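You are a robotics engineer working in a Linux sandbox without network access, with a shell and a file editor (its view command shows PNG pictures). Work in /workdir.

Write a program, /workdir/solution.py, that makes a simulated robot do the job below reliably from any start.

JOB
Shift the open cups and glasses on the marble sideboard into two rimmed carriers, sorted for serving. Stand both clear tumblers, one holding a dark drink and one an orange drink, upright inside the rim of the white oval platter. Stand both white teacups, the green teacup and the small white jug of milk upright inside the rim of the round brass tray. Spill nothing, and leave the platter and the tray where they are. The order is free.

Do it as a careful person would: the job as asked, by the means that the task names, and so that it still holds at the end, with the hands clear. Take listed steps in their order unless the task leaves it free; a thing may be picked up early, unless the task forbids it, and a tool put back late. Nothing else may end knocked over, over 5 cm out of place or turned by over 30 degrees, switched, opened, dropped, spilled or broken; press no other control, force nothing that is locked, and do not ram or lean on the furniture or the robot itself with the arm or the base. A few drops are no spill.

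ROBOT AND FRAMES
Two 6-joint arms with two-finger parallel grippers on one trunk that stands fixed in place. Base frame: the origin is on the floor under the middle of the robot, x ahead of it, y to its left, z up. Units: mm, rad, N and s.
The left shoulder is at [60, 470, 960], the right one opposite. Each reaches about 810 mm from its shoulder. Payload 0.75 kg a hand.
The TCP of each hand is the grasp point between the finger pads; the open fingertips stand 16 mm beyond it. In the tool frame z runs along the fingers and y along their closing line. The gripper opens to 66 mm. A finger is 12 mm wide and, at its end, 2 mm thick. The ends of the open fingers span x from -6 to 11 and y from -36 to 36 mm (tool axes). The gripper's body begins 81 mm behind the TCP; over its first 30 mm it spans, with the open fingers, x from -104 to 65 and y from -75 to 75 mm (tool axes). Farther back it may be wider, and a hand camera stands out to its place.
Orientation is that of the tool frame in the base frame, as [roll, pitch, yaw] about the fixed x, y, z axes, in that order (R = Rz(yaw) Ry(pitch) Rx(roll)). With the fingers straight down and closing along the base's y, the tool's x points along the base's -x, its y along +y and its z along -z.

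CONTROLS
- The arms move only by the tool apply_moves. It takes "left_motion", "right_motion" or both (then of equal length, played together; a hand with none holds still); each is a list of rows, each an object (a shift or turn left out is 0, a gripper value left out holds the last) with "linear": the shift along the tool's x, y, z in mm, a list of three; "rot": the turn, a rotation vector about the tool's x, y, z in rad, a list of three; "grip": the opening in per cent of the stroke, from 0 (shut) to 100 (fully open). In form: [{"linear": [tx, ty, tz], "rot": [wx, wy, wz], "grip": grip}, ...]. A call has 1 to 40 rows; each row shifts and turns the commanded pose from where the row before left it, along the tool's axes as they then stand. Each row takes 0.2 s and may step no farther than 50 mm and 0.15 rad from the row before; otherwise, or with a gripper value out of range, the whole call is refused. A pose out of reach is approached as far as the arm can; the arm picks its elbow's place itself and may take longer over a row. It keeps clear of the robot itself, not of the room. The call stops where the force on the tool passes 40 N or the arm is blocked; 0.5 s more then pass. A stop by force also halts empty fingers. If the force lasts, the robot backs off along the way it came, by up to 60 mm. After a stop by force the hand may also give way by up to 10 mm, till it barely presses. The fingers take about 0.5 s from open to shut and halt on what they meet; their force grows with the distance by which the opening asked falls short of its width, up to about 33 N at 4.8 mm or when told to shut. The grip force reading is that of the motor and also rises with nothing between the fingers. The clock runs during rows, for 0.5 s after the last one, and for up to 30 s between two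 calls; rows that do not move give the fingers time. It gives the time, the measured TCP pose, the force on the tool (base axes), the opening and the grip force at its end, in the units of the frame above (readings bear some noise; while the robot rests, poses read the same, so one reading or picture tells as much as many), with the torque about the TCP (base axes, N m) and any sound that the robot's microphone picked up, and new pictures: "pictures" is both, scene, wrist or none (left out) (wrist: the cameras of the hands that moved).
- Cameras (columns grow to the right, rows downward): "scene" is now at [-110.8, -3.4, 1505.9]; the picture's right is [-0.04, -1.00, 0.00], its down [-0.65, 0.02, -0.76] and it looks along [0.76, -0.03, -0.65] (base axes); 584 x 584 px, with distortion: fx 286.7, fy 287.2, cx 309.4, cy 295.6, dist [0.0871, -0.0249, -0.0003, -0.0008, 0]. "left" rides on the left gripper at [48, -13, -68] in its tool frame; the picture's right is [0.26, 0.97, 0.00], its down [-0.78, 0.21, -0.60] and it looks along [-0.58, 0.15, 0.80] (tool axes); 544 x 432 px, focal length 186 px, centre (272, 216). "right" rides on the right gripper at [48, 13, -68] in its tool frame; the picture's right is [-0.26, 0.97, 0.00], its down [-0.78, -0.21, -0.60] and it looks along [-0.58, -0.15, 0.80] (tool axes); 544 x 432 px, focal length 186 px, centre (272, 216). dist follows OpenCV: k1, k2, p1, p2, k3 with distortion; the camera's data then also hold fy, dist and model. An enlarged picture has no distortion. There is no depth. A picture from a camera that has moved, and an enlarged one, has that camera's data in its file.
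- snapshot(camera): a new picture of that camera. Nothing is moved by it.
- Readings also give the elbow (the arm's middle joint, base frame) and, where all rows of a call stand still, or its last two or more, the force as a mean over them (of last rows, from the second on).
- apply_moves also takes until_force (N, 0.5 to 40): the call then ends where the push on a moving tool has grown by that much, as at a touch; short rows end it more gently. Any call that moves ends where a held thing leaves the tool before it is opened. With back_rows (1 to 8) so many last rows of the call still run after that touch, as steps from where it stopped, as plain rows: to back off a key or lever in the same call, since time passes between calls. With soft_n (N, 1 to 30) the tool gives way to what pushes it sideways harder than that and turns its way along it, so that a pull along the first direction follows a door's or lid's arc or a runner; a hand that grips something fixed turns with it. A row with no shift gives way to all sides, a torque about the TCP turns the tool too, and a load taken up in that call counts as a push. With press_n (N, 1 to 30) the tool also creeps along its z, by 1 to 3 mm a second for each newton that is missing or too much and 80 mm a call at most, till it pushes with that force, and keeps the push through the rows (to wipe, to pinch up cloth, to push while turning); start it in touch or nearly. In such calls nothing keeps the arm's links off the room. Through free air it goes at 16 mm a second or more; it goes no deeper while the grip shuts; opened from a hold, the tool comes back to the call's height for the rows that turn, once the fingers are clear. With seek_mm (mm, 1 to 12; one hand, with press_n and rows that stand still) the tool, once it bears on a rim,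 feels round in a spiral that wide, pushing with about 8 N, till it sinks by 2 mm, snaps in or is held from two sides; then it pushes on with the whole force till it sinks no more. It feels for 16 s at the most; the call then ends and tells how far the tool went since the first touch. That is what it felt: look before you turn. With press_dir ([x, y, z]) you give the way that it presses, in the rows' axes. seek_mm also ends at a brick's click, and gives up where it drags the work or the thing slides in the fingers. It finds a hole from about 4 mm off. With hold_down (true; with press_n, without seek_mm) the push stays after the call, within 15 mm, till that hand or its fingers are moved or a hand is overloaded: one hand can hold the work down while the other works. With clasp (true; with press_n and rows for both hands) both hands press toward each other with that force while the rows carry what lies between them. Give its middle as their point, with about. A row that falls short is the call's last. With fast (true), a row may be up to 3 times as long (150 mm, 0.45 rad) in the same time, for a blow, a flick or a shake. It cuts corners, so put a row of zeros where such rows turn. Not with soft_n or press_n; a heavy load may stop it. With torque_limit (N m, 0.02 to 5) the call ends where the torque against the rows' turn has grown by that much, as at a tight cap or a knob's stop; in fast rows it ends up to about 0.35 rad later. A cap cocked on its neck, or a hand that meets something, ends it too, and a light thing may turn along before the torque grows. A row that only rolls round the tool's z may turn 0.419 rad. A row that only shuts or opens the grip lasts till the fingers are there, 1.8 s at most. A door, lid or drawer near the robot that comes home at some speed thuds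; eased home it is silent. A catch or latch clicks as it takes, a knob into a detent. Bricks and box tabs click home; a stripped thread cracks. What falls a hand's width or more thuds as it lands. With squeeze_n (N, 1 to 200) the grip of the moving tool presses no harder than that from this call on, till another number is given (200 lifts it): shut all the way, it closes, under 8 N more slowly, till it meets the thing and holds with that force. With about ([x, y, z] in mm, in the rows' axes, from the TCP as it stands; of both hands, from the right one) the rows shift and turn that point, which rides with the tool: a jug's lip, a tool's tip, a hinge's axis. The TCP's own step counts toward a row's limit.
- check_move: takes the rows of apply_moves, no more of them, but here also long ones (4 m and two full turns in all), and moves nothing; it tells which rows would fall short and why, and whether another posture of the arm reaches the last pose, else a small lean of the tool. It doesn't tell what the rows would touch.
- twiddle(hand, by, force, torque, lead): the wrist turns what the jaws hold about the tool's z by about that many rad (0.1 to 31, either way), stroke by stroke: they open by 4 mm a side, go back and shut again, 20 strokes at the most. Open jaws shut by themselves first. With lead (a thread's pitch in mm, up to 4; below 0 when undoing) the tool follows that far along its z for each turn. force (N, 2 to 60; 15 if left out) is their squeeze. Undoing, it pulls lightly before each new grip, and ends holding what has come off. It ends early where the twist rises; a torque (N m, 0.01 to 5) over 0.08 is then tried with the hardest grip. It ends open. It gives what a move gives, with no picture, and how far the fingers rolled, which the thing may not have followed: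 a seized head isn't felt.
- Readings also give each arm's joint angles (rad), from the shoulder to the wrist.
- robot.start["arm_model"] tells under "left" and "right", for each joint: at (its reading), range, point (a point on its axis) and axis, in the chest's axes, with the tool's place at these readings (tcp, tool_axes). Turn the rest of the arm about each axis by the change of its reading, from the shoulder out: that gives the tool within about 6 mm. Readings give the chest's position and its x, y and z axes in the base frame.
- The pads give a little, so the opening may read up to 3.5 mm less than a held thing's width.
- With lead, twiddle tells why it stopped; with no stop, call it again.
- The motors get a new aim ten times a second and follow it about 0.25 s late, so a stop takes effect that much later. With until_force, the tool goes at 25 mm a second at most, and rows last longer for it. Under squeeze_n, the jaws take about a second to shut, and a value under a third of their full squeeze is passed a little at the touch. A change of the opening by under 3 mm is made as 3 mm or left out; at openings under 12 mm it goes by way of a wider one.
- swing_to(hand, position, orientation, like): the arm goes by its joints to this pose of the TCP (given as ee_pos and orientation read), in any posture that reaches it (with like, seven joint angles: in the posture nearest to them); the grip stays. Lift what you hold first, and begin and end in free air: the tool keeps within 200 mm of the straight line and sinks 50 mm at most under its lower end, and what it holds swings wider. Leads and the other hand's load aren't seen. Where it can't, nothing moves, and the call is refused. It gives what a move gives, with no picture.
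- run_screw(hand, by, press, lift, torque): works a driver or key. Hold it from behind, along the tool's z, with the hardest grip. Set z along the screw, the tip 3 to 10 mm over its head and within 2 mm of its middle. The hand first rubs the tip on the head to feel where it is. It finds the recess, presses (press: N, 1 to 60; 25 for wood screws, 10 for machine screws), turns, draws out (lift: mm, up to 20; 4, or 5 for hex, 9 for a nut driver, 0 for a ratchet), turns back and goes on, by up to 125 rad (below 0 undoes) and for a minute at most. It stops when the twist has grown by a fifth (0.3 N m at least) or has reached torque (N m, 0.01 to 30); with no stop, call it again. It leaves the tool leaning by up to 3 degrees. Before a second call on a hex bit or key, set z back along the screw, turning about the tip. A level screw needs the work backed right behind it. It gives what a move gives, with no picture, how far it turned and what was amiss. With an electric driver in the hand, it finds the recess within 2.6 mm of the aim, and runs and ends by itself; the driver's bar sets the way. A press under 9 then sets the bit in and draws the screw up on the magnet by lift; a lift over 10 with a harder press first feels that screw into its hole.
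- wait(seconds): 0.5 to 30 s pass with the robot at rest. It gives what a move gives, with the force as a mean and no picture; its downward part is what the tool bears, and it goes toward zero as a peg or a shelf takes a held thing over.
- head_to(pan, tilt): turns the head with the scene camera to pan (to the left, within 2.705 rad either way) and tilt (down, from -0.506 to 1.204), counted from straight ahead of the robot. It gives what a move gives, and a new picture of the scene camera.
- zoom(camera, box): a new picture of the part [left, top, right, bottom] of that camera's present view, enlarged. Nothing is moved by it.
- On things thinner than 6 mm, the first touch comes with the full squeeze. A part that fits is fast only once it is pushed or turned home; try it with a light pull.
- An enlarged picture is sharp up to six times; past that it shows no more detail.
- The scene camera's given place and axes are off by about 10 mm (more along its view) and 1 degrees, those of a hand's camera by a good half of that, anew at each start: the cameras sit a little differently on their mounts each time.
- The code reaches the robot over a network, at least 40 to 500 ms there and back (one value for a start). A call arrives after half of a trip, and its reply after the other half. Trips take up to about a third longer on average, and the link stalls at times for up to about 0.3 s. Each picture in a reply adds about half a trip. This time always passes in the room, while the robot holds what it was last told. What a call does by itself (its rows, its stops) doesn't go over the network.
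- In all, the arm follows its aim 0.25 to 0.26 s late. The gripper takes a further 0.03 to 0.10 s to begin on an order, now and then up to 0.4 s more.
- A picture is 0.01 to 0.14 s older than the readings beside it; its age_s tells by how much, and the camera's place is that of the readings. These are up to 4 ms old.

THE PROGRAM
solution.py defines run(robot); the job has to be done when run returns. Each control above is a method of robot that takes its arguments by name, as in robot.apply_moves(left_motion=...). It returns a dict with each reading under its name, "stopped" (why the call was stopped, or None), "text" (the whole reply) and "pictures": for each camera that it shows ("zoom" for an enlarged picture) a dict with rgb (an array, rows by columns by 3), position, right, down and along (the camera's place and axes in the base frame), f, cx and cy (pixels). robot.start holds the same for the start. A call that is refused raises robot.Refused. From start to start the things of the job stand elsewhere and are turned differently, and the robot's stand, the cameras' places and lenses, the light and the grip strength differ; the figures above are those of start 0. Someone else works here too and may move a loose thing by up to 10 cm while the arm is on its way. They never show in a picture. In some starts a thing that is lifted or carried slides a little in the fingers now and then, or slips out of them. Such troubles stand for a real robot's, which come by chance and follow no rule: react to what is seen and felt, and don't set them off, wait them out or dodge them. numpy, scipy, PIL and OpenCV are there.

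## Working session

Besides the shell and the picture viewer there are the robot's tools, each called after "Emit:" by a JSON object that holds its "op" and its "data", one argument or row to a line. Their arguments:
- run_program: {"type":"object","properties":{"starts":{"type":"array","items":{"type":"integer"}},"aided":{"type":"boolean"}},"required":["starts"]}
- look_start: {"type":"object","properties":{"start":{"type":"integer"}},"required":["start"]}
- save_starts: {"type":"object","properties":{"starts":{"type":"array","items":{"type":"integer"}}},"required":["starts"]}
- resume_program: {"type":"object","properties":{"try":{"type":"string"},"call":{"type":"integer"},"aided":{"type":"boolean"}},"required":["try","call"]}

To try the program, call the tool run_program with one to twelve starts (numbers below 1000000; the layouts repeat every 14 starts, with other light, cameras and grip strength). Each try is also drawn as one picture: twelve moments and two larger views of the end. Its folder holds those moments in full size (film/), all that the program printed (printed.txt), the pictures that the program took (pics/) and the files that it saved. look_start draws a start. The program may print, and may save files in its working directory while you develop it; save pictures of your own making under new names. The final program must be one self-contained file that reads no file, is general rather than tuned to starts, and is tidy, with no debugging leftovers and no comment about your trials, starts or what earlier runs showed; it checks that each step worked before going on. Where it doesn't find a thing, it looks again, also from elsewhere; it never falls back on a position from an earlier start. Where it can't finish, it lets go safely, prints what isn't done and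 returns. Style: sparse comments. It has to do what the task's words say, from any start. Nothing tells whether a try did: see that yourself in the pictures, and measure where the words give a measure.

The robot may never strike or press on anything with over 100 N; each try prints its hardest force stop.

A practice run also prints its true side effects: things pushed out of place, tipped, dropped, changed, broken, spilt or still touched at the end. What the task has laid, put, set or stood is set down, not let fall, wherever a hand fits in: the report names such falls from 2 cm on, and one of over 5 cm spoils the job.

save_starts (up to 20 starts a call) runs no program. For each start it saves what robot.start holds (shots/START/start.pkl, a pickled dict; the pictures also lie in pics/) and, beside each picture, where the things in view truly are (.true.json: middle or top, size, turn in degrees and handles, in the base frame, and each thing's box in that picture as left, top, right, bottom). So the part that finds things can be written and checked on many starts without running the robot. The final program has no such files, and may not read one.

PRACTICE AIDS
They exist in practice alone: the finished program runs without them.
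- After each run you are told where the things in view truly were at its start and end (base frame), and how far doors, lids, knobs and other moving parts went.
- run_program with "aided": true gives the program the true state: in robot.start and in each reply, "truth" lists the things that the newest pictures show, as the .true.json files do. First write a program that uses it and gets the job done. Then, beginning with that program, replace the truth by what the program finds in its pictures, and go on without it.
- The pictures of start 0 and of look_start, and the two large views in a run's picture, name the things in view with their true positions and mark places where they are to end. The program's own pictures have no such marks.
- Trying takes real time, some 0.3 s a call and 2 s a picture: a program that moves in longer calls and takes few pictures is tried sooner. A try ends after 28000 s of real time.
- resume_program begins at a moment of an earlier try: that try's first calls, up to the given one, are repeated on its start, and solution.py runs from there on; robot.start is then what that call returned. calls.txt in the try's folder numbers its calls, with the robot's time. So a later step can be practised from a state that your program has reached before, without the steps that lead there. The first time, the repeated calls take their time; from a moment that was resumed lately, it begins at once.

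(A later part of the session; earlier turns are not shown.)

```bash
cd /workdir && cat src/c_arm.py src/d_hand.py
```

```text
# ---------------------------------------------------------------- arms

FINGER_BALLS = [(2, 1.5, 11, 6), (1.5, 4.5, 0, 8.5), (0, 8, -14, 12), (0, 12, -30, 16), (12, 15, -52, 18),
                (-12, 15, -52, 18), (0, 14, -70, 22)]
HAND_BALLS = ([(x, y, -90, 19) for x in (-14, 14) for y in (-60, -30, 0, 30, 60)]
              + [(0, 0, -120, 34), (0, 0, -160, 33), (0, 0, -200, 38), (55, 0, -76, 24), (-48, 0, -130, 20),
                 (-83, 0, -119, 31)])


class Trouble(Exception):
    """A step did not go as planned."""


def hand_axes(yaw, tilt):
    """Fingers down and leaning by tilt towards yaw, closing level."""
    return about(2, yaw) @ about(1, np.pi - tilt)


def eased(knots, pace):
    """Evenly timed samples along a polyline, with soft ends. pace: the largest step of each column."""
    knots = np.asarray(knots, float)
    steps = np.diff(knots, axis=0) / pace
    time = np.r_[0, np.cumsum(np.linalg.norm(steps, axis=1) + 1e-6)]
    n = int(np.ceil(time[-1]))
    at = np.r_[0, 0, np.linspace(0, time[-1], n + 1), time[-1], time[-1]]
    path = np.stack([np.interp(at, time, column) for column in knots.T], 1)
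    return ((path[:-2] + path[1:-1] + path[2:]) / 3)[1:]


class Arm:
    """One arm, led by poses as they are read. Its aim runs ahead of them by each joint's friction."""

    def __init__(self, robot, side):
        self.robot, self.side, self.sign = robot, side, 1 if side == 'left' else -1
        model = robot.start['arm_model'][side]
        point = np.array(model['point'])
        self.shoulder = point[1] + robot.start['chest position']
        self.upper, self.fore, self.hand = (np.linalg.norm(b - a) for a, b in (
            (point[1], point[3]), (point[3], point[5]), (point[5], np.array(model['tcp']))))
        self.trim, self.load, self.offset = np.zeros((2, 6)), 0.0, np.zeros(3)
        self.read(robot.start)
        self.aim = self.p, self.R

    def read(self, reply):
        self.reply = reply
        self.p = np.array(reply[self.side + '_ee_pos'], float)
        self.R = Rotation.from_euler('xyz', reply[self.side + '_orientation']).as_matrix()
        self.opening = reply[self.side + '_opening']

    def anchor(self):
        """Make the commanded pose known by setting it to the present one."""
        self.aim = self.p, self.R
        try:
            self.read(self.robot.swing_to(hand=self.side, position=self.p.tolist(),
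                                          orientation=list(self.reply[self.side + '_orientation']),
                                          like=list(self.reply[self.side + '_joint angles'])))
        except self.robot.Refused:
            pass

    def joints(self, p, R):
        x, y, z = np.moveaxis(p - self.hand * R[..., 2] - self.shoulder, -1, 0)
        cos = (x * x + y * y + z * z - self.upper ** 2 - self.fore ** 2) / (2 * self.upper * self.fore)
        waist, bend = np.arctan2(y, x), np.arccos(np.clip(cos, -1, 1))
        lift = (np.arctan2(np.hypot(x, y), z)
                - np.arctan2(self.fore * np.sin(bend), self.upper + self.fore * np.cos(bend)))
        W = about(1, -lift - bend) @ about(2, -waist) @ R
        return np.stack([waist, lift, bend, np.arctan2(W[..., 1, 2], W[..., 0, 2]),
                         np.arccos(np.clip(W[..., 2, 2], -1, 1)), np.arctan2(W[..., 2, 1], -W[..., 2, 0])], -1)

    def elbow(self, q):
        return self.shoulder + polar(self.upper * np.sin(q[..., 1]), q[..., 0], self.upper * np.cos(q[..., 1]))

    def pose(self, q):
        F = about(2, q[..., 0]) @ about(1, q[..., 1] + q[..., 2])
        R = F @ about(2, q[..., 3]) @ about(1, q[..., 4]) @ about(2, q[..., 5])
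        return self.elbow(q) + self.fore * F[..., 2] + self.hand * R[..., 2], R

    @staticmethod
    def leeway(q):
        """How far the joints are, in rad, from a straight arm, a straight wrist and their stops."""
        return np.min([q[..., 2] - 0.3, 2.6 - q[..., 2], q[..., 4] - 0.35, 2.15 - q[..., 4],
                       2.0 - np.abs(q[..., 3]), 2.7 - np.abs(q[..., 5])], 0)

    def balls(self, p, R, opening):
        """Middles and radii of balls that cover fingers, hand and forearm; the finger balls come first."""
        fingers = [(x, side * (opening / 2 + y), z, r) for side in (-1, 1) for x, y, z, r in FINGER_BALLS]
        hand = np.array(fingers + HAND_BALLS)
        wrist, elbow = p - self.hand * R[..., 2], self.elbow(self.joints(p, R))
        forearm = wrist[..., None, :] + np.array([[0.15], [0.35], [0.6], [0.85]]) * (elbow - wrist)[..., None, :]
        middles = p[..., None, :] + hand[:, :3] @ np.swapaxes(R, -1, -2)
        return np.concatenate([middles, forearm], -2), np.r_[hand[:, 3], 42, 40, 30, 32]

    def lags(self, q):
        """How far each joint rests from its aim after turning up (first row) or down (second row)."""
        p, R = self.pose(q)
        lever = np.linalg.norm((p - 110 * R[:, 2] - self.shoulder)[:2]) / 1000
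        lags = np.array([[-0.17, -0.4 + 1.1 * lever, -0.15, -0.22, -0.25, -0.25],
                         [0.17, 0.05 + 4.7 * lever, 1.0, 0.22, 0.4, 0.25]])
        sag = self.load * np.array([0, 3.6 * lever, 0.3, 0, 0.9, 0])
        return (lags + sag) * DEG + self.trim

    def follow(self, P, R, learn=True, **options):
        goals = self.joints(P, R)
        q = self.joints(self.p, self.R)
        lag, way, aims = q - self.joints(*self.aim), np.zeros(6), []
        for goal in goals:
            share = 1 - np.exp(-np.abs(goal - q) / (0.25 * DEG))
            lag = lag + share * (np.where(goal > q, *self.lags(goal)) - lag)
            way += share * (np.sign(goal - q) - way)
            q = goal
            aims.append(self.pose(goal - lag))
        rows = []
        for p, Q in aims:
            shift, twist = p - self.aim[0], rotvec(self.aim[1].T @ Q)
            n = int(max(np.linalg.norm(shift) / 49, np.linalg.norm(twist) / 0.148)) + 1
            for k in range(n):
                axes = self.aim[1] @ turn(twist * k / n)
                rows.append({'linear': (shift @ axes / n).tolist(), 'rot': (twist / n).tolist()})
            self.aim = p, Q
        self.send(rows, **options)
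        note('follow', self.side, self.load, 'miss', self.p - P[-1], 'q', goals[-1] / DEG, 'dq*10', 10 * (self.joints(self.p, self.R) - q) / DEG, 'way', way, 'F', self.reply[self.side + '_force'], self.reply['clock'])  #dbg
        if learn:
            now = self.joints(self.p, self.R)
            for j in np.flatnonzero(np.abs(way) > 0.75):
                k = int(way[j] < 0)
                self.trim[k, j] = np.clip(self.trim[k, j] + 0.5 * (now - q)[j], -DEG, DEG)

    def send(self, rows, grip=None):
        if grip is not None:
            rows[0]['grip'] = float(np.clip(100 * grip / STROKE, 0, 100))
        for k in range(0, len(rows), 40):
            try:
                self.read(self.robot.apply_moves(**{self.side + '_motion': rows[k:k + 40]}))
                why = self.reply['stopped']
            except self.robot.Refused as refusal:
                why = str(refusal)
            if why:
                self.anchor()
                raise Trouble(f'the {self.side} arm was stopped: {why}')

    def move(self, p, R, speed=20.0, **options):
        """A straight move; speed in mm a row."""
        path = eased([np.r_[self.p, 0, 0, 0], np.r_[p, rotvec(R @ self.R.T)]], speed * np.r_[1, 1, 1, [0.004] * 3])
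        self.follow(path[:, :3], turn(path[:, 3:]) @ self.R, **options)

    def settle(self, p, R, speed=12.0, within=2.0, **options):
        self.move(p, R, speed, **options)
        for _ in range(3):
            if np.linalg.norm(self.p - p) < within:
                break
            self.move(p, R, speed)

    def tucked(self, waist):
        """The joint angles of the arm drawn in, clear above the cups and short of the flowers."""
        return self.joints(np.r_[self.shoulder[:2], 0] + polar(200, waist, TOP + 200), hand_axes(waist, 25 * DEG))

    def sweep(self, knots):
        return self.pose(eased(knots, [0.1, 0.08, 0.1, 0.12, 0.12, 0.14]))

    def tour(self, knots, **options):
        self.follow(*self.sweep([self.joints(self.p, self.R), *knots]), **options)

    def park(self, **options):
        self.tour([self.tucked(self.joints(self.p, self.R)[0]), self.tucked(self.sign * 60 * DEG)], **options)

    def nudge(self, shift):
        self.aim = self.aim[0] + shift, self.aim[1]
        self.send([{'linear': (shift @ self.aim[1]).tolist()}])

    def grip(self, width):
        self.send([{}], grip=width)


# ---------------------------------------------------------------- hand cameras

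def finger_outline(opening, side):
    """The three straight edges that outline a fingertip in the hand camera: start, way and length."""
    y = side * opening / 2
    return ((np.array([7.0, y + side * 2.3, 16.2]), np.array([0.2, side * 0.44, -1]), 25),
            (np.array([7.0, y, 16.2]), np.array([-1.0, 0, 0]), 9.6),
            (np.array([-2.6, y, 16.2]), np.array([-0.35, side * 0.1, -1]), 45))


class HandCamera:
    """Finds its own place on the hand from the open fingertips, and masks the fingers."""

    def __init__(self, arm):
        self.arm, picture = arm, arm.robot.start['pictures'][arm.side]
        self.given = arm.R.T @ (np.array(picture['position']) - arm.p)
        self.eye, self.axes = self.given, arm.R.T @ camera_axes(picture)
        self.backdrop, self.samples = picture['rgb'].mean(2), 0

    def calibrate(self, picture):
        self.backdrop = np.maximum(self.backdrop, picture['rgb'].mean(2))
        self.samples += 1
        grey, view = cv2.GaussianBlur(self.backdrop, (0, 0), 0.7), View(picture, self.given, self.axes)
        P, T = [], []
        for side in (-1, 1):
            for (start, way, length), sense in zip(finger_outline(STROKE, side), (1, -1, -1)):
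                P.append(start + np.outer(np.linspace(1.2, length - 1, 12), way))
                T.append(np.tile(side * sense * way, (12, 1)))
        P, T, shift = np.concatenate(P), np.concatenate(T), np.zeros(3)
        for step, n, gap, most in ((1.2, 12, 1.5, 50), (0.25, 8, 0.8, 150)):
            shifts = shift + step * np.mgrid[-n:n + 1, -n:n + 1, -n:n + 1].reshape(3, -1).T
            uv, normal, _ = view.trace(P + shifts[:, None], T)
            contrast = view.sample(grey, uv - gap * normal) - view.sample(grey, uv + gap * normal)
            shift = shifts[np.minimum(contrast, most).mean(1).argmax()]
        self.eye = self.given - shift

    def view(self, picture):
        arm = self.arm
        view = View(picture, arm.p + arm.R @ self.eye, arm.R @ self.axes)
        for side in (-1, 1):
            (a, a_way, _), _, (b, b_way, _) = finger_outline(arm.opening, side)
            uv = view.project(arm.p + np.array([a + 30 * a_way, a, b, b + 30 * b_way]) @ arm.R.T)
            uv[[0, 3]] = uv[[1, 2]] + 3000 * unit(uv[[0, 3]] - uv[[1, 2]])
            cv2.fillPoly(view.free, [uv.round().astype(np.int32)], 0)
        view.free = cv2.erode(view.free, np.ones((9, 9), np.uint8))
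        return view

    def look(self):
        picture = self.arm.robot.snapshot(camera=self.arm.side)['pictures'][self.arm.side]
        if self.arm.opening > STROKE - 1 and self.samples < 2:
            self.calibrate(picture)
        return self.view(picture)

    def scout(self, shapes, known):
        """Swing the hand over the sideboard: (shape, place) for each likely vessel besides the known ones."""
        arm, hints = self.arm, []
        for waist in arm.sign * np.array([35, 10, -15, -40]) * DEG:
            arm.tour([arm.tucked(waist)], grip=STROKE)
            view = self.look()
            view.block([v.p + arm.offset + v.shape.height / 2 * UP for v in known], [45] * len(known))
            for shape in shapes:
                score, p, _ = search(view, shape, np.r_[arm.shoulder[:2], TOP] + polar(420, waist), np.eye(3), 150)
                note('scout', arm.side, waist / DEG, shape.name, score, p - arm.offset)  #dbg
                if score > 0.55:
                    hints.append((shape, np.r_[(p - arm.offset)[:2], TOP]))
        arm.park()
        return hints


def evidence(view, shape, p, R):
    """The edge evidence along the lip and along the wall of a vessel."""
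    slack = max(1.5, 0.9 * view.scale(p + shape.lip_z * R[:, 2]))
    return [view.support(*placed_edges(view, edges, p, R), slack) for edges in (shape.lip_edges, shape.wall_edges)]


def borne_out(votes):
    return votes.sum() / max(len(votes), 12)


def scored(view, shape, p, R):
    """A pose with its score from 0 to 1. Where the wall is out of sight, the lip counts alone."""
    lip, wall = evidence(view, shape, p, R)
    return (1 - 0.35 * min(len(wall) / 12, 1)) * borne_out(lip) + 0.35 * borne_out(wall), p, R


def best_fit(view, shape, guesses, shift, tilt, upright=None):
    """The best of the fits that start from the guessed poses: score, p, R."""
    spread = [shift] * 3 + [tilt, tilt, 1e-3 if shape.handle is None else 0.1]
    fits = (fit_pose(view, shape.edges, p, R, spread, (6, 4, 3, 2, 1.5, 1), shape.lip_z, upright) for p, R in guesses)
    return max((scored(view, shape, *fit) for fit in fits), key=lambda fit: fit[0])


def search(view, shape, p, R, span):
    """The best fit of a vessel within span of a guess, allowing for a leaning hand: score, p, R."""
    lip, guesses = p + shape.lip_z * R[:, 2], []
    for tilt in [np.zeros(3), *polar(4.5 * DEG, np.arange(6) * np.pi / 3)]:
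        Q, leant = turn(tilt) @ R, copy(view)
        leant.eye, leant.axes = Q.T @ (view.eye - lip), Q.T @ view.axes
        scales = np.linalg.norm(leant.eye) / (np.linalg.norm(leant.eye) + np.arange(-24, 25, 8))
        for _, place, _ in ring_places(leant, (shape.lip_r,) * 2, 0, (-span, -span), (span, span), scales, 2):
            guesses.append((lip + Q @ (place - shape.lip_z * UP), Q))
    _, p, Q = best_fit(view, shape, guesses, 20, 4 * DEG, R)
    ray = unit(p + shape.lip_z * UP - view.eye)
    return best_fit(view, shape, [(p + far * ray, Q) for far in (0, -12, 12, -24, 24)], 20, 4 * DEG, R)


def around(p, R):
    return [(p + shift, R) for shift in (0, *5 * np.eye(3), *-5 * np.eye(3))]


def slides(arm, p, R):
    """Poses that a vessel at p, R may have taken by swinging, drooping and sinking in the fingers."""
    outward = unit(np.cross(UP, p - arm.p))
    for swing, droop, sink in product((0, -7, 7, -14, 14), (0, 8), (0, 7, 14)):
        Q = turn(droop * DEG * outward) @ turn(swing * DEG * arm.R[:, 1])
        yield arm.p + Q @ (p - arm.p) - sink * UP, Q @ R
```

```bash
cd /workdir && cat src/a_head.py src/f_plan.py
```

```text
"""Shift two tumblers onto the platter, and three teacups and the milk jug onto the brass tray.

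All vessels are wider than the gripper, so each is pinched by its wall at the rim and carried low.
One that stands under an urn is first fetched out. Edge models of the vessels and carriers are
fitted to pictures: the head camera maps the sideboard anew before each shift and guides the
setting down, the hand camera guides the grasp and shows how the vessel hangs.
"""
from copy import copy
from itertools import pairwise, permutations, product

import cv2
import numpy as np
from scipy.interpolate import CubicSpline, PchipInterpolator
from scipy.ndimage import distance_transform_edt, map_coordinates, maximum_filter
from scipy.optimize import least_squares
from scipy.sparse import coo_matrix
from scipy.sparse.csgraph import dijkstra
from scipy.spatial.transform import Rotation

TOP = 930.0
STROKE = 66.0
ROUNDS = 20
UP = np.array([0.0, 0.0, 1.0])
DEG = np.pi / 180
HEADINGS = np.arange(0, 360, 5) * DEG


def unit(v):
    return v / np.maximum(np.linalg.norm(v, axis=-1, keepdims=True), 1e-9)


def turn(rotvec):
    return Rotation.from_rotvec(rotvec).as_matrix()


def rotvec(R):
    return Rotation.from_matrix(R).as_rotvec()


def about(axis, angle):
    """Rotation matrices about a coordinate axis, for one angle or an array of them."""
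    c, s = np.cos(angle), np.sin(angle)
    R = np.zeros(np.shape(angle) + (3, 3))
    i, j = (axis + 1) % 3, (axis + 2) % 3
    R[..., axis, axis] = 1
    R[..., i, i] = R[..., j, j] = c
    R[..., j, i], R[..., i, j] = s, -s
    return R


def wrap(angle):
    return (angle + np.pi) % (2 * np.pi) - np.pi


def heading(R):
    return np.arctan2(R[1, 0], R[0, 0])


def bearing(v):
    return np.arctan2(v[..., 1], v[..., 0])


def polar(r, angle, z=0.0):
    return np.stack(np.broadcast_arrays(r * np.cos(angle), r * np.sin(angle), z), -1)


# ---------------------------------------------------------------- planning

NARROW = 32.0
LIFTS = np.array([15.0, 27.0, 39.0, 51.0, 82.0, 118.0])
RESERVED = Vessel('free place', [(0, 41), (99, 41)], (41, 99, 1), (0, 0))


def clearance(things, P, radii=0.0):
    """The least room that balls, listed along the last axis but one, leave to the things."""
    room = np.full(P.shape[:-1], 120.0)
    for thing in things:
        near = np.abs(P[..., :2] - thing.p[:2]).max(-1) < thing.shape.span + 90
        room[near] = np.minimum(room[near], thing.distance(P[near]) - thing.berth)
    return (room - radii).min(-1)


def crowding(room):
    return np.where(room > 0, 8 * np.exp(-room.clip(0) / 7), np.inf)


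def strain(arm, p, R):
    """The cost of a posture. A stretched arm is dear, as it reads its own friction as a large force."""
    q = arm.joints(p + arm.offset, R)
    leeway = arm.leeway(q)
    cost = 2 * np.exp(-leeway.clip(0) / 0.12) + 2 * np.exp((0.64 - q[..., 2]) / 0.12) + 0.3 * q[..., 3] ** 2
    return np.where(leeway > 0, cost, np.inf)


def hand_cost(arm, things, p, R, opening):
    return strain(arm, p, R) + crowding(clearance(things, *arm.balls(p, R, opening)))


def applied(R, v):
    return (R @ v[..., None])[..., 0]


def pinches(shape, tilts):
    """Tool poses, in a vessel's frame, that pinch its wall at the rim, with their depths and costs.

    A slanting finger that spans much of the curved wall twists the vessel, so it goes less deep.
    With a tilt below 0 the hand is rolled over, its camera on top.
    """
    phi, side, tilt = np.reshape(np.meshgrid(range(0, 360, 10), (-90, 90), tilts), (3, -1)) * DEG
    G = turn(polar(shape.pinch_lean, phi + np.pi / 2)) @ hand_axes(phi + side, tilt)
    slant = np.where(tilt > 0, tilt, 8 * DEG - tilt)
    depth = np.clip(0.38 * shape.lip_r / np.tan(slant), np.where(tilt > 0, 18, 0.37 * shape.lip_r), shape.pinch_depth)
    half = depth / 2
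    pad = np.stack(np.broadcast_arrays(2, 0, 16 - half / np.cos(tilt)), -1)
    g = polar(shape.wall(shape.height - half) - 1.3, phi, shape.height - half) - applied(G, pad)
    g += polar(7.0 * (tilt < 0), phi + side + np.pi)
    cost = np.zeros_like(phi)
    if shape.handle is not None:
        cost += np.exp((55 * DEG - np.abs(wrap(phi))) / (8 * DEG))
    if shape.spout[0]:
        cost += np.exp((np.abs(wrap(phi)) - 130 * DEG) / (8 * DEG))
    slanted = (KILOS[shape] * (slant - 28 * DEG) / (3.2 * DEG)) ** 2
    return [values[cost < 6] for values in (g, G, depth, cost + slanted)]


def stations(depth, p, R):
    """The places of the tool at a pinch, just above the rim, and drawn back to look."""
    above, rolled_over = p + np.multiply.outer(depth + 10, UP), R[..., 2:, 0] > 0
    return p, above, above - R[..., 2] * np.where(rolled_over, (100, 100, 12), 45)


def way_in(arm, p, R):
    """Joint angles that lead from the tucked arm to a pose near the vessels."""
    gate = p - polar(50, bearing(p - arm.shoulder))
    gate[2] = max(gate[2], TOP + 150)
    q = arm.joints(gate, R)
    return [arm.tucked(q[0]), q, arm.joints(p, R)]


def station_cost(arm, things, depth, p, R, openings):
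    places = stations(depth, p, R)
    return sum(hand_cost(arm, things, place, R, opening) for place, opening in zip(places, openings)) / 2


def pinch_options(arm, others, vessel, tilts, failed):
    """The pinches of a vessel, costed for where it stands and for the spots where earlier ones failed."""
    g, G, depth, cost = pinches(vessel.shape, tilts)
    p, R = vessel.p + g @ vessel.R.T, vessel.R @ G
    cost += station_cost(arm, others, depth, p, R, (NARROW, NARROW, STROKE))
    cost += sum(4.0 * (np.linalg.norm(p - spot, axis=1) < 20) for spot in failed)
    middles, radii = arm.balls(p, R, NARROW)
    fingers = 2 * len(FINGER_BALLS)
    cost += crowding(clearance([vessel], middles[:, fingers:], radii[fingers:] - 12)) / 2
    return g, G, depth, cost


def transit_cost(arm, others, depth, p, R):
    return hand_cost(arm, others, *arm.sweep(way_in(arm, stations(depth, p, R)[2], R)), STROKE).max() / 2


def front_limit(things):
    """The least x at which a vessel is sure to be over the marble: the tray's rim reaches farther out."""
    return min(thing.p[0] for thing in things if thing.shape is TRAY) - 0.78 * TRAY.axes[0]


def covered(arm, eye, P, p, R):
    """The share of the points P that the hand hides from the eye."""
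    middles, radii = arm.balls(p, R, 0.0)
    way = unit(eye - P)[..., :, None, :]
    to = middles[..., None, :, :] - P[..., :, None, :]
    along = (to * way).sum(-1).clip(0)
    return ((to * to).sum(-1) - along ** 2 < radii ** 2).any(-1).mean(-1)


def climbs(places):
    return np.diff(places[:, 2]) > 8


def carry_route(arm, things, shape, g, G, start, goal):
    """A low way for the held vessel between two (place, heading) pairs: cost, places, headings.

    It climbs only straight up, so that a vessel that slips on the way up is not dragged over.
    """
    (a, yaw_a), (b, yaw_b), step = start, goal, 14.0
    low, high = np.minimum(a, b) - 140, np.maximum(a, b) + 120
    low[0] = min(a[0], b[0], front_limit(things)) - step / 2
    x, y = (a[k] + step * np.arange(np.ceil((low[k] - a[k]) / step), (high[k] - a[k]) / step) for k in (0, 1))
    nodes = np.stack(np.meshgrid(x, y, TOP + LIFTS, indexing='ij'), -1)
    turn_a = yaw_a - bearing(a - arm.shoulder)
    turn_b = turn_a + wrap(yaw_b - bearing(b - arm.shoulder) - turn_a)

    def headings(P):
        gone, left = (np.linalg.norm((P - end)[..., :2], axis=-1) for end in (a, b))
        return bearing(P - arm.shoulder) + turn_a + (turn_b - turn_a) * gone / (gone + left + 1e-6)

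    Q = about(2, headings(nodes))
    skin = nodes[..., None, :] + shape.skin @ np.swapaxes(Q, -1, -2)
    cost = (1 + ((nodes[..., 2] - TOP) / 28) ** 3 + crowding(clearance(things, skin))
            + hand_cost(arm, things, nodes + Q @ g, Q @ G, 4.0)).ravel()
    index, flat = np.arange(cost.size).reshape(nodes.shape[:3]), nodes.reshape(-1, 3)
    padded = np.pad(index, 1, constant_values=-1)
    ends = [padded[i:, j:, k:][:len(x), :len(y), :len(LIFTS)] for i, j, k in np.ndindex(3, 3, 2)]
    ends.append(index[..., np.arange(1, len(LIFTS) + 1).clip(2, len(LIFTS) - 1)])
    pairs = np.concatenate([np.c_[index.ravel(), end.ravel()] for end in ends])
    i, j = pairs[(pairs[:, 1] >= 0) & np.isfinite(cost[pairs].sum(1))].T
    steps = flat[j] - flat[i]
    lengths = (np.linalg.norm(steps, axis=1) + 2 * steps[:, 2].clip(0)) * (cost[i] + cost[j]) / 2
    first, last = ((np.linalg.norm(flat - end - LIFTS[0] * UP, axis=1) + 22 * np.isinf(cost)).argmin()
                   for end in (a, b))
    total, back = dijkstra(coo_matrix((lengths, (i, j)), (cost.size,) * 2), True, first, True)
    if not np.isfinite(total[last]):
        return np.inf, None, None
    chain = [last]
    while chain[0] != first:
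        chain.insert(0, back[chain[0]])
    P = np.r_[flat[chain[:1] + chain[1:-1]], [b + LIFTS[0] * UP]]
    k = 1 + np.flatnonzero(~climbs(P)[:-1] & ~climbs(P)[1:])
    for _ in range(2):
        P[k, :2] = (P[k - 1, :2] + 2 * P[k, :2] + P[k + 1, :2]) / 4
    return total[last] / 500 + 1.5 * cost[chain].max(), P, headings(P)


class Plan:
    """How one vessel is pinched (g, G in its own frame), carried and set down."""

    def __init__(self, cost, arm, vessel, g, G, depth, places, headings, fetch=False):
        self.cost, self.arm, self.vessel, self.g, self.G, self.depth = cost, arm, vessel, g, G, depth
        self.places, self.headings, self.fetch = places, headings, fetch


def plan_shift(arm, board, vessel, places, reserved, failed):
    """The cheapest plan that takes a vessel to one of the places, or None."""
    shape, others = vessel.shape, [thing for thing in board.things if thing is not vessel]
    carrier = board.carriers[CARRIER_OF[shape]]
    g, G, depth, cost = pinch_options(arm, others, vessel, range(12, 55 if shape is CUP else 48, 7), failed)
    p, R = vessel.p + g @ vessel.R.T, vessel.R @ G
    pick, place, swing = np.mgrid[:len(g), :len(places), -60:61:10].reshape(3, -1)
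    g, G, goal = g[pick], G[pick], np.array(places)[place]
    yaw = bearing(goal - arm.shoulder) + swing * DEG - bearing(-G[..., 0])
    Q = about(2, yaw)
    twist = wrap(swing * DEG - bearing(-R[pick][..., 0]) + bearing(vessel.p - arm.shoulder))
    cost = cost[pick] + 0.3 * twist ** 2
    best = np.argsort(cost + strain(arm, goal + applied(Q, g) + LIFTS[2] * UP, Q @ G))[:900]
    pick, place, g, G, goal, yaw, Q, cost = (v[best] for v in (pick, place, g, G, goal, yaw, Q, cost))
    set_p, set_R, skin = goal + applied(Q, g), Q @ G, goal[:, None] + shape.skin @ np.swapaxes(Q, 1, 2)
    cost += station_cost(arm, others, depth[pick], set_p, set_R, (NARROW,) * 3)
    for k, spot in enumerate(places):
        neighbours = [t for t in others if t is not carrier]
        neighbours += [Thing(RESERVED, other) for other in reserved if np.linalg.norm(other - spot) > 60]
        cost[place == k] += crowding(clearance(neighbours, skin[place == k]) + 4) / 2
    cost += np.exp((carrier.shape.share(carrier.local(skin)).max(1) - 0.97) / 0.025)
    cost += 3 * covered(arm, board.head.eye, skin[:, 12:60:3], set_p + LIFTS[0] * UP, set_R) ** 2
    for _ in range(6):
        k = cost.argmin()
        if not np.isfinite(cost[k]):
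            break
        ends = (p[pick[k]], R[pick[k]]), (set_p[k], set_R[k])
        transit = sum(transit_cost(arm, others, depth[pick[k]], *end) for end in ends)
        if np.isfinite(transit):
            start = vessel.p, heading(vessel.R)
            length, *route = carry_route(arm, others, shape, g[k], G[k], start, (goal[k], yaw[k]))
            if np.isfinite(length):
                return Plan(cost[k] + transit + length, arm, vessel, g[k], G[k], depth[pick[k]], *route)
        cost[np.linalg.norm(g - g[k], axis=1) < 12] = np.inf
    return None


def plan_fetch(arm, board, vessel, failed):
    """A short straight pull that brings a vessel out from under an urn, or None."""
    urn = copy(min(board.urns, key=lambda urn: vessel.apart(urn.p)))
    if vessel.apart(urn.p) > 200:
        return None
    others = [urn, *(thing for thing in board.things if thing is not vessel and thing.shape is not urn.shape)]
    urn.berth = 6.0
    g, G, depth, pinch = pinch_options(arm, others, vessel, (-47, -40, -33), failed)
    pulls = polar(np.array([[30.0], [55.0], [80.0]]), np.arange(90, 271, 10) * DEG).reshape(-1, 3)
    ways = vessel.p + 12 * UP + np.linspace(0.2, 1, 5)[:, None] * pulls[:, None]
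    skin, gaps = vessel.shape.skin @ vessel.R.T, np.linalg.norm((ways[:, -1] - urn.p)[:, :2], axis=1)
    room = clearance(others, ways[:, :, None] + skin) - min(clearance(others, vessel.p + skin) - 3, 0)
    pull = crowding(room).sum(1) + np.exp((240 - gaps) / 40)
    pull[(ways[:, -1, 0] < front_limit(others)) | (gaps < vessel.apart(urn.p) + 15)] = np.inf
    plans, headings = [], np.full(5, heading(vessel.R))
    for i, j in product(np.argsort(pinch)[:20], np.argsort(pull)[:12]):
        p, R = vessel.p + vessel.R @ g[i], vessel.R @ G[i]
        cost = 20 + pinch[i] + pull[j] + hand_cost(arm, others, ways[j] + p - vessel.p, R, 4.0).max()
        cost += station_cost(arm, others, depth[i], p + pulls[j], R, (NARROW,) * 3)
        if np.isfinite(cost):
            cost += sum(transit_cost(arm, others, depth[i], end, R) for end in (p, p + pulls[j]))
            plans.append(Plan(cost, arm, vessel, g[i], G[i], depth[i], ways[j], headings, fetch=True))
    return cheapest(plans)


def cheapest(plans):
    return min((plan for plan in plans if np.isfinite(plan.cost)), key=lambda plan: plan.cost, default=None)


def allot_places(carrier, standing, owners):
    """Free places on a carrier, shared out to the arms that are to fill them: (arm, place), far ones first."""
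    if carrier.shape is TRAY:
        gap, patterns = 36, [polar(95.0, a + np.arange(4) * np.pi / 2) for a in np.arange(0, 90, 3) * DEG]
    else:
        gap, patterns = 15, [np.array([[-51.0 + x, 0, 0], [51.0 + x, 0, 0]]) for x in range(-8, 9, 4)]
    options = []
    for pattern in patterns:
        spots = carrier.p + pattern @ carrier.R.T + carrier.shape.floor * UP
        for order in permutations(spots, len(owners)):
            cost = 0.1 * np.abs(pattern.mean(0)).sum()
            cost += sum(np.exp((2 * v.shape.radius + gap - v.apart(spot)) / 5) for v in standing for spot in order)
            if carrier.shape is TRAY:
                cost += sum((np.hypot(*(spot - arm.shoulder)[:2]) / 650) ** 8 for arm, spot in zip(owners, order))
            options.append((cost, list(zip(owners, order))))
    shares = min(options, key=lambda option: option[0])[1]
    return sorted(shares, key=lambda share: -np.linalg.norm(share[1] - share[0].shoulder))


def next_plan(arms, board, failed):
    """The easiest shift that is left. Tall vessels wait, as they would stand in the way of the cups."""
    nearest = {v: min(arms, key=lambda arm: v.apart(arm.shoulder)) for v in board.vessels}
    plans = []
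    for shape, carrier in board.carriers.items():
        standing = [v for v in board.vessels + board.unseen if CARRIER_OF[v.shape] is shape and board.served(v)]
        while True:
            due = [v for v in board.vessels if CARRIER_OF[v.shape] is shape and v not in standing]
            shares = allot_places(carrier, standing, [nearest[v] for v in due])
            reserved = [spot for _, spot in shares]
            in_the_way = [v for v in standing if any(v.apart(spot) < 2 * v.shape.radius + 8 for spot in reserved)]
            if not in_the_way:
                break
            standing.remove(in_the_way[0])
        for vessel in due:
            own = [spot for arm, spot in shares if arm is nearest[vessel]]
            plan = (plan_shift(nearest[vessel], board, vessel, own[:1], reserved, failed)
                    or plan_shift(nearest[vessel], board, vessel, reserved, reserved, failed)
                    or plan_fetch(nearest[vessel], board, vessel, failed))
            if plan:
                plan.cost += {CUP: 0, TUMBLER: 25 * (len(due) == 1), JUG: 60}[vessel.shape] + vessel.p[0] / 100
                plans.append(plan)
    return cheapest(plans)
```

```bash
cd /workdir && cat src/e_survey.py src/z_debug.py; ls; ls tries 2>/dev/null | tail -5
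```

```text
# ---------------------------------------------------------------- head camera

class Thing:
    def __init__(self, shape, p, R=np.eye(3), score=1.0):
        self.shape, self.p, self.R, self.score = shape, np.array(p, float), R, score
        self.berth, self.votes = shape.berth, 0

    def local(self, P):
        return (P - self.p) @ self.R

    def distance(self, P):
        return self.shape.distance(self.local(P))

    def apart(self, p):
        return np.hypot(*(self.p - p)[:2])

    def put(self, p, turned):
        self.p, self.R = p, about(2, turned) @ self.R
        self.votes = np.roll(self.votes, round(turned / HEADINGS[1]))

    def vote(self, view, p, R):
        """Add what a view of the vessel at p, R tells of its handle's heading."""
        if self.shape.handle is not None:
            self.votes = self.votes + handle_votes(view, self.shape, p, R)
        self.R = about(2, HEADINGS[np.argmax(self.votes)])


def likeness(view, shape, p, R):
    """How much the picture looks like this vessel, from 0 to 1, by its edges and its colour."""
    lip, wall = map(borne_out, evidence(view, shape, p, R))
    facing = bearing(view.eye - p)
    spots = polar(shape.wall(25), facing + np.linspace(-0.6, 0.6, 7), np.array([[24], [32]])).reshape(-1, 3)
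    colours = view.colour(p + spots)
    if len(colours) < 4:
        return 0.0
    red, green, blue = np.median(colours, 0) / np.percentile(view.rgb[::8, ::8].min(2), 85)
    drink = max(red, green, blue) < 0.22 or red > 1.9 * blue and red > 1.15 * green
    if shape.inner:
        wall = max(wall, view.support(*placed_edges(view, shape.drink_edges, p, R)).sum() / 12)
    return np.sqrt(lip * wall) * (1.0 if drink == bool(shape.inner) else 0.6)


def sightings(view, shapes, low, high):
    found = []
    for shape in shapes:
        for _, lip, _ in ring_places(view, (shape.lip_r,) * 2, TOP + 2 + shape.lip_z, low, high, (1.0,), 6):
            p, R = fit_pose(view, shape.body_edges, lip - shape.lip_z * UP, np.eye(3),
                            [6, 6, 4, 0.7 * DEG, 0.7 * DEG, 1e-4], (4, 3, 2, 1.5, 1), shape.lip_z)
            found.append(Thing(shape, p, R, likeness(view, shape, p, R)))
    return found


def urn_place(view, shape, low, high):
    """Where the gilt stem and bowl of an urn stand out best against the marble: score, p."""
    colour = cv2.GaussianBlur(view.log, (0, 0), 1.0)
    warmth = colour[..., 0] - colour[..., 2]
    gilt = np.clip((warmth - np.percentile(warmth, 15) - 0.25) / 0.25, 0, 1)
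    across, z = np.mgrid[-140:141:7, -50:150:7].reshape(2, -1)
    middle, best = np.r_[np.add(low, high) / 2, TOP], 0.0
    for half, step in ((np.subtract(high, low) / 2, 8), ((20, 20), 2)):
        eye = view.eye - middle
        spots = np.outer(across, unit(np.cross(UP, eye))) + np.outer(z, UP)
        depth = shape.depth(spots, eye)[0].max(1)
        inside, outside = spots[depth > 2], spots[(depth < -3) & (depth > -25)]
        places = middle + np.mgrid[-half[0]:half[0]:step, -half[1]:half[1]:step, 0:1].reshape(3, -1).T
        score = sum(sense * view.sample(gilt, view.project(places[:, None] + P), 0).mean(1)
                    for sense, P in ((1, inside), (-1, outside)))
        middle, best = places[score.argmax()], score.max()
    return best, middle


class HeadCamera:
    """Takes enlarged views, corrected for how the camera sits on its mount."""

    def __init__(self, robot):
        self.robot, self.pan, self.wide = robot, None, None
        self.shift, self.twist = np.zeros(3), np.eye(3)
        self.eye = np.array(robot.start['pictures']['scene']['position'], float)

    def look(self, p, half, aside=0.0):
        pan = 0.5 * float(np.clip(round(p[1] / 500), -1, 1)) + aside
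        if pan != self.pan:
            self.pan, self.wide = pan, self.robot.head_to(pan=pan, tilt=0.72)['pictures']['scene']
        wide, size = self.wide, np.array(self.wide['rgb'].shape[1::-1])
        *xy, depth = (p - np.array(wide['position'])) @ camera_axes(wide)
        xy = np.array(xy) / depth
        k1, k2 = wide.get('dist', (0, 0))[:2]
        uv = [wide['cx'], wide['cy']] + wide['f'] * xy * (1 + k1 * (xy @ xy) + k2 * (xy @ xy) ** 2)
        half = int(np.clip(half * wide['f'] / depth, size.min() / 12, size.min() / 2))
        uv = np.clip(uv, half, size - half).astype(int)
        picture = self.robot.zoom(camera='scene', box=np.r_[uv - half, uv + half].tolist())['pictures']['zoom']
        axes = camera_axes(picture)
        return View(picture, picture['position'] + axes @ self.shift, axes @ self.twist)

    def calibrate(self, tray):
        """Find the mount that makes the tray's rim the same level circle from three turns of the head."""
        rims = []
        for aside in (0.0, -0.5, 0.5):
            view = self.look(tray.p, 240, aside)
            found = carrier_sighting(view, TRAY, tray.p - 50, tray.p + 50, loose=True)
            if found.score > 0.9 * tray.score:
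                rims.append((view, (placed_edges(view, TRAY.edges, found.p, found.R)[0] - view.eye) @ view.axes))

        def misfit(x):
            errors = [x[:3] / 15, x[3:6] / 1.5]
            for view, rays in rims:
                eye, ways = view.eye + view.axes @ x[:3], rays @ (view.axes @ turn(x[3:6] * DEG)).T
                rim = eye + ways * (TOP + TRAY.edge_z - eye[2]) / ways[:, 2:]
                errors.append((np.linalg.norm(rim[:, :2] - x[6:], axis=1) - TRAY.axes[0]) / 3)
            return np.concatenate(errors)

        x = least_squares(misfit, np.r_[np.zeros(6), tray.p[:2]]).x
        self.shift, self.twist = x[:3], turn(x[3:6] * DEG)
        note('mount', len(rims), x, 3 * misfit(x)[6:].std())  #dbg


def carrier_fit(view, shape, p, R, loose=False):
    height, tilt = (20, 1.5 * DEG) if loose else (1.5, 0.3 * DEG)
    spread, fits = [15, 15, height, tilt, tilt, 1e-4 if shape is TRAY else 0.1], []
    for guess in around(p, R):
        pose = fit_pose(view, shape.edges, *guess, spread, (6, 4, 3, 2, 1.5, 1, 1))
        votes = view.support(*placed_edges(view, shape.edges, *pose))
        fits.append(Thing(shape, *pose, votes.sum() / max(len(votes), 40)))
    return max(fits, key=lambda fit: fit.score)


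def carrier_sighting(view, shape, low, high, loose=False):
    """The best fit of a carrier in a region; loose leaves its height and lean open."""
    scales = np.arange(0.96, 1.05, 0.02) if loose else (1.0,)
    yaws = (0.0,) if shape is TRAY else np.arange(0, 180, 6) * DEG
    _, rim, yaw = ring_places(view, shape.axes, TOP + shape.height, low, high, scales, 1, yaws)[0]
    return carrier_fit(view, shape, rim - shape.height * UP, about(2, yaw), loose)


class Sideboard:
    """What stands where. Vessels that have dropped out of sight are kept as obstacles, in unseen."""

    def __init__(self, robot, cameras):
        self.head, self.cameras = HeadCamera(robot), cameras
        self.carriers, self.urns, self.vessels, self.unseen = {}, [], [], []

    @property
    def things(self):
        return [*self.carriers.values(), *self.urns, *self.vessels, *self.unseen]

    def served(self, vessel):
        carrier = self.carriers[CARRIER_OF[vessel.shape]]
        body, foot = (carrier.shape.share(carrier.local(vessel.p + polar(r, HEADINGS))).max()
                      for r in (vessel.shape.radius, vessel.shape.foot))
        return body < 1 and foot < carrier.shape.flat + 0.1

    def floor(self, p):
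        return TOP + max(c.shape.floor * (c.shape.share(c.local(p)) < 1) for c in self.carriers.values())

    def bears(self, shape, p, yaw):
        """Whether a vessel would stand level below p, clear of the carriers' rims."""
        skin = np.r_[p[:2], self.floor(p) + 4] + shape.skin @ about(2, yaw).T
        return all(carrier.distance(skin).min() > 0 for carrier in self.carriers.values())

    def glances(self, x, y, half):
        """Views of a place, each from another turn of the head and wider than the last."""
        for aside, wider in ((0.0, 1.0), (0.25, 1.3), (-0.25, 1.3)):
            yield self.head.look(np.array([x, y, TOP + 40]), half * wider, aside)

    def find_carrier(self, shape, loose=False):
        known = self.carriers.get(shape)
        if known:
            found = carrier_fit(self.head.look(known.p, 240), shape, known.p, known.R)
            if found.score > 0.5:
                return found
        for view in self.glances(480, 0, 420):
            found = carrier_sighting(view, shape, (300, -380), (700, 380), loose)
            if found.score > 0.5:
                return found
        if known:
            return known
        raise Trouble(f'the {shape.name} is not in sight')

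    def find_urn(self, shape, side):
        low, high = np.sort([(480, 200 * side), (900, 680 * side)], 0)
        for view in self.glances(640, 430 * side, 330):
            score, p = urn_place(view, shape, low, high)
            if score > 0.6:
                return Thing(shape, p)
        raise Trouble(f'the {shape.name} is not in sight')

    def find_vessels(self, found, before):
        """Take the best sightings that do not overlap, and the handles' headings from the same views."""
        self.vessels = []
        for thing, view in sorted(found, key=lambda pair: -pair[0].score):
            same = [old for old in before if old.shape is thing.shape and old.apart(thing.p) < 12]
            if thing.score < (0.35 if same else 0.44) or thing.shape not in self.missing() or self.taken(thing):
                continue
            thing.votes = sum(0.8 * old.votes for old in same)
            thing.vote(view, thing.p, thing.R)
            thing.p[2] = self.floor(thing.p)
            self.vessels.append(thing)

    def taken(self, thing):
        return any(thing.apart(other.p) < 0.8 * (thing.shape.radius + other.shape.radius) for other in self.vessels)

    def missing(self):
        return [shape for shape, n in WANTED.items() for _ in range(n - sum(v.shape is shape for v in self.vessels))]

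    def sweep(self, half, aside=0.0):
        found = []
        for y in (-620, -370, -125, 125, 370, 620):
            view = self.head.look(np.array([480, y, TOP + 40]), half, aside)
            found += [(thing, view) for thing in sightings(view, WANTED, (230, y - 165), (700, y + 165))]
        return found

    def scout(self):
        """Look with the hand cameras, and closely with the head wherever they see a missing vessel."""
        found = []
        for camera in self.cameras.values():
            for shape, p in camera.scout(set(self.missing()), self.vessels):
                view = self.head.look(p + 40 * UP, 130)
                for thing in sightings(view, [shape], p - 55, p + 55):
                    thing.score += 0.1
                    found.append((thing, view))
        return found

    def survey(self):
        if not self.urns:
            self.head.calibrate(self.find_carrier(TRAY, loose=True))
            self.urns = [self.find_urn(WIDE_URN, 1), self.find_urn(TALL_URN, -1)]
        for shape in (TRAY, PLATTER):
            carrier = self.find_carrier(shape)
            self.carriers[shape] = Thing(shape, np.r_[carrier.p[:2], TOP], about(2, heading(carrier.R)))
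        before, found = self.vessels + self.unseen, []
        for look in (lambda: self.sweep(260), lambda: self.sweep(220, 0.3), self.scout):
            found += look()
            self.find_vessels(found, before)
            if not self.missing():
                break
        self.unseen = [old for old in before if old.shape in self.missing() and not self.taken(old)]


np.set_printoptions(precision=1, suppress=True, linewidth=250)
_log = open('log.txt', 'w')
def note(*a):
    print(*[('%.2f' % v if isinstance(v, (float, np.floating)) else v) for v in a], file=_log, flush=True)
def truth(shift):
    if 'truth' not in shift.arm.robot.start: return ''
    t = shift.arm.robot.snapshot(camera=shift.arm.side)['truth']
    t = t['things'] if isinstance(t, dict) else t
    t = [x for x in t if x['name'] == shift.shape.name]
    if not t: return ''
    x = min(t, key=lambda x: np.linalg.norm(np.array(x['centre'][:2]) - shift.arm.p[:2]))
    back = {CUP: 13, JUG: 20, TUMBLER: 0}[shift.shape]
    return 'TRUE', (np.array(x['centre']) - polar(back, (x['yaw'] or 0) * DEG) - shift.shape.height / 2 * UP), x['tilt']

import pickle as _pk
_n = [0]
def dump(shift, view):
    a = shift.arm; _n[0] += 1
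    _pk.dump(dict(rgb=view.rgb, eye=view.eye, axes=view.axes, f=view.f, c=view.centre, free=np.packbits(view.free), p=a.p, R=a.R, h=shift.h, H=shift.H, G=shift.plan.G, shape=shift.shape.name, opening=a.opening), open('hang%03d.pkl' % _n[0], 'wb'))
__pycache__
base.py
build.sh
bundle.pkl
bundle.py
cupS.pkl
dev.py
e1.py
e2.py
e3.py
e4.py
fingerfit.py
fric.pkl
hd.py
hg.py
hv.py
jugS.pkl
kin.py
lay.py
lg.sh
lv.py
mont.py
pics
plot.py
pt.py
runs
sc.py
shapefit.py
shots
show_layouts.py
solution.py
src
src_v1
src_v2
src_v3
src_v4
start0
tr.sh
vs.py
vt.py
x1.py
x2.py
x3.py
x4.py
```

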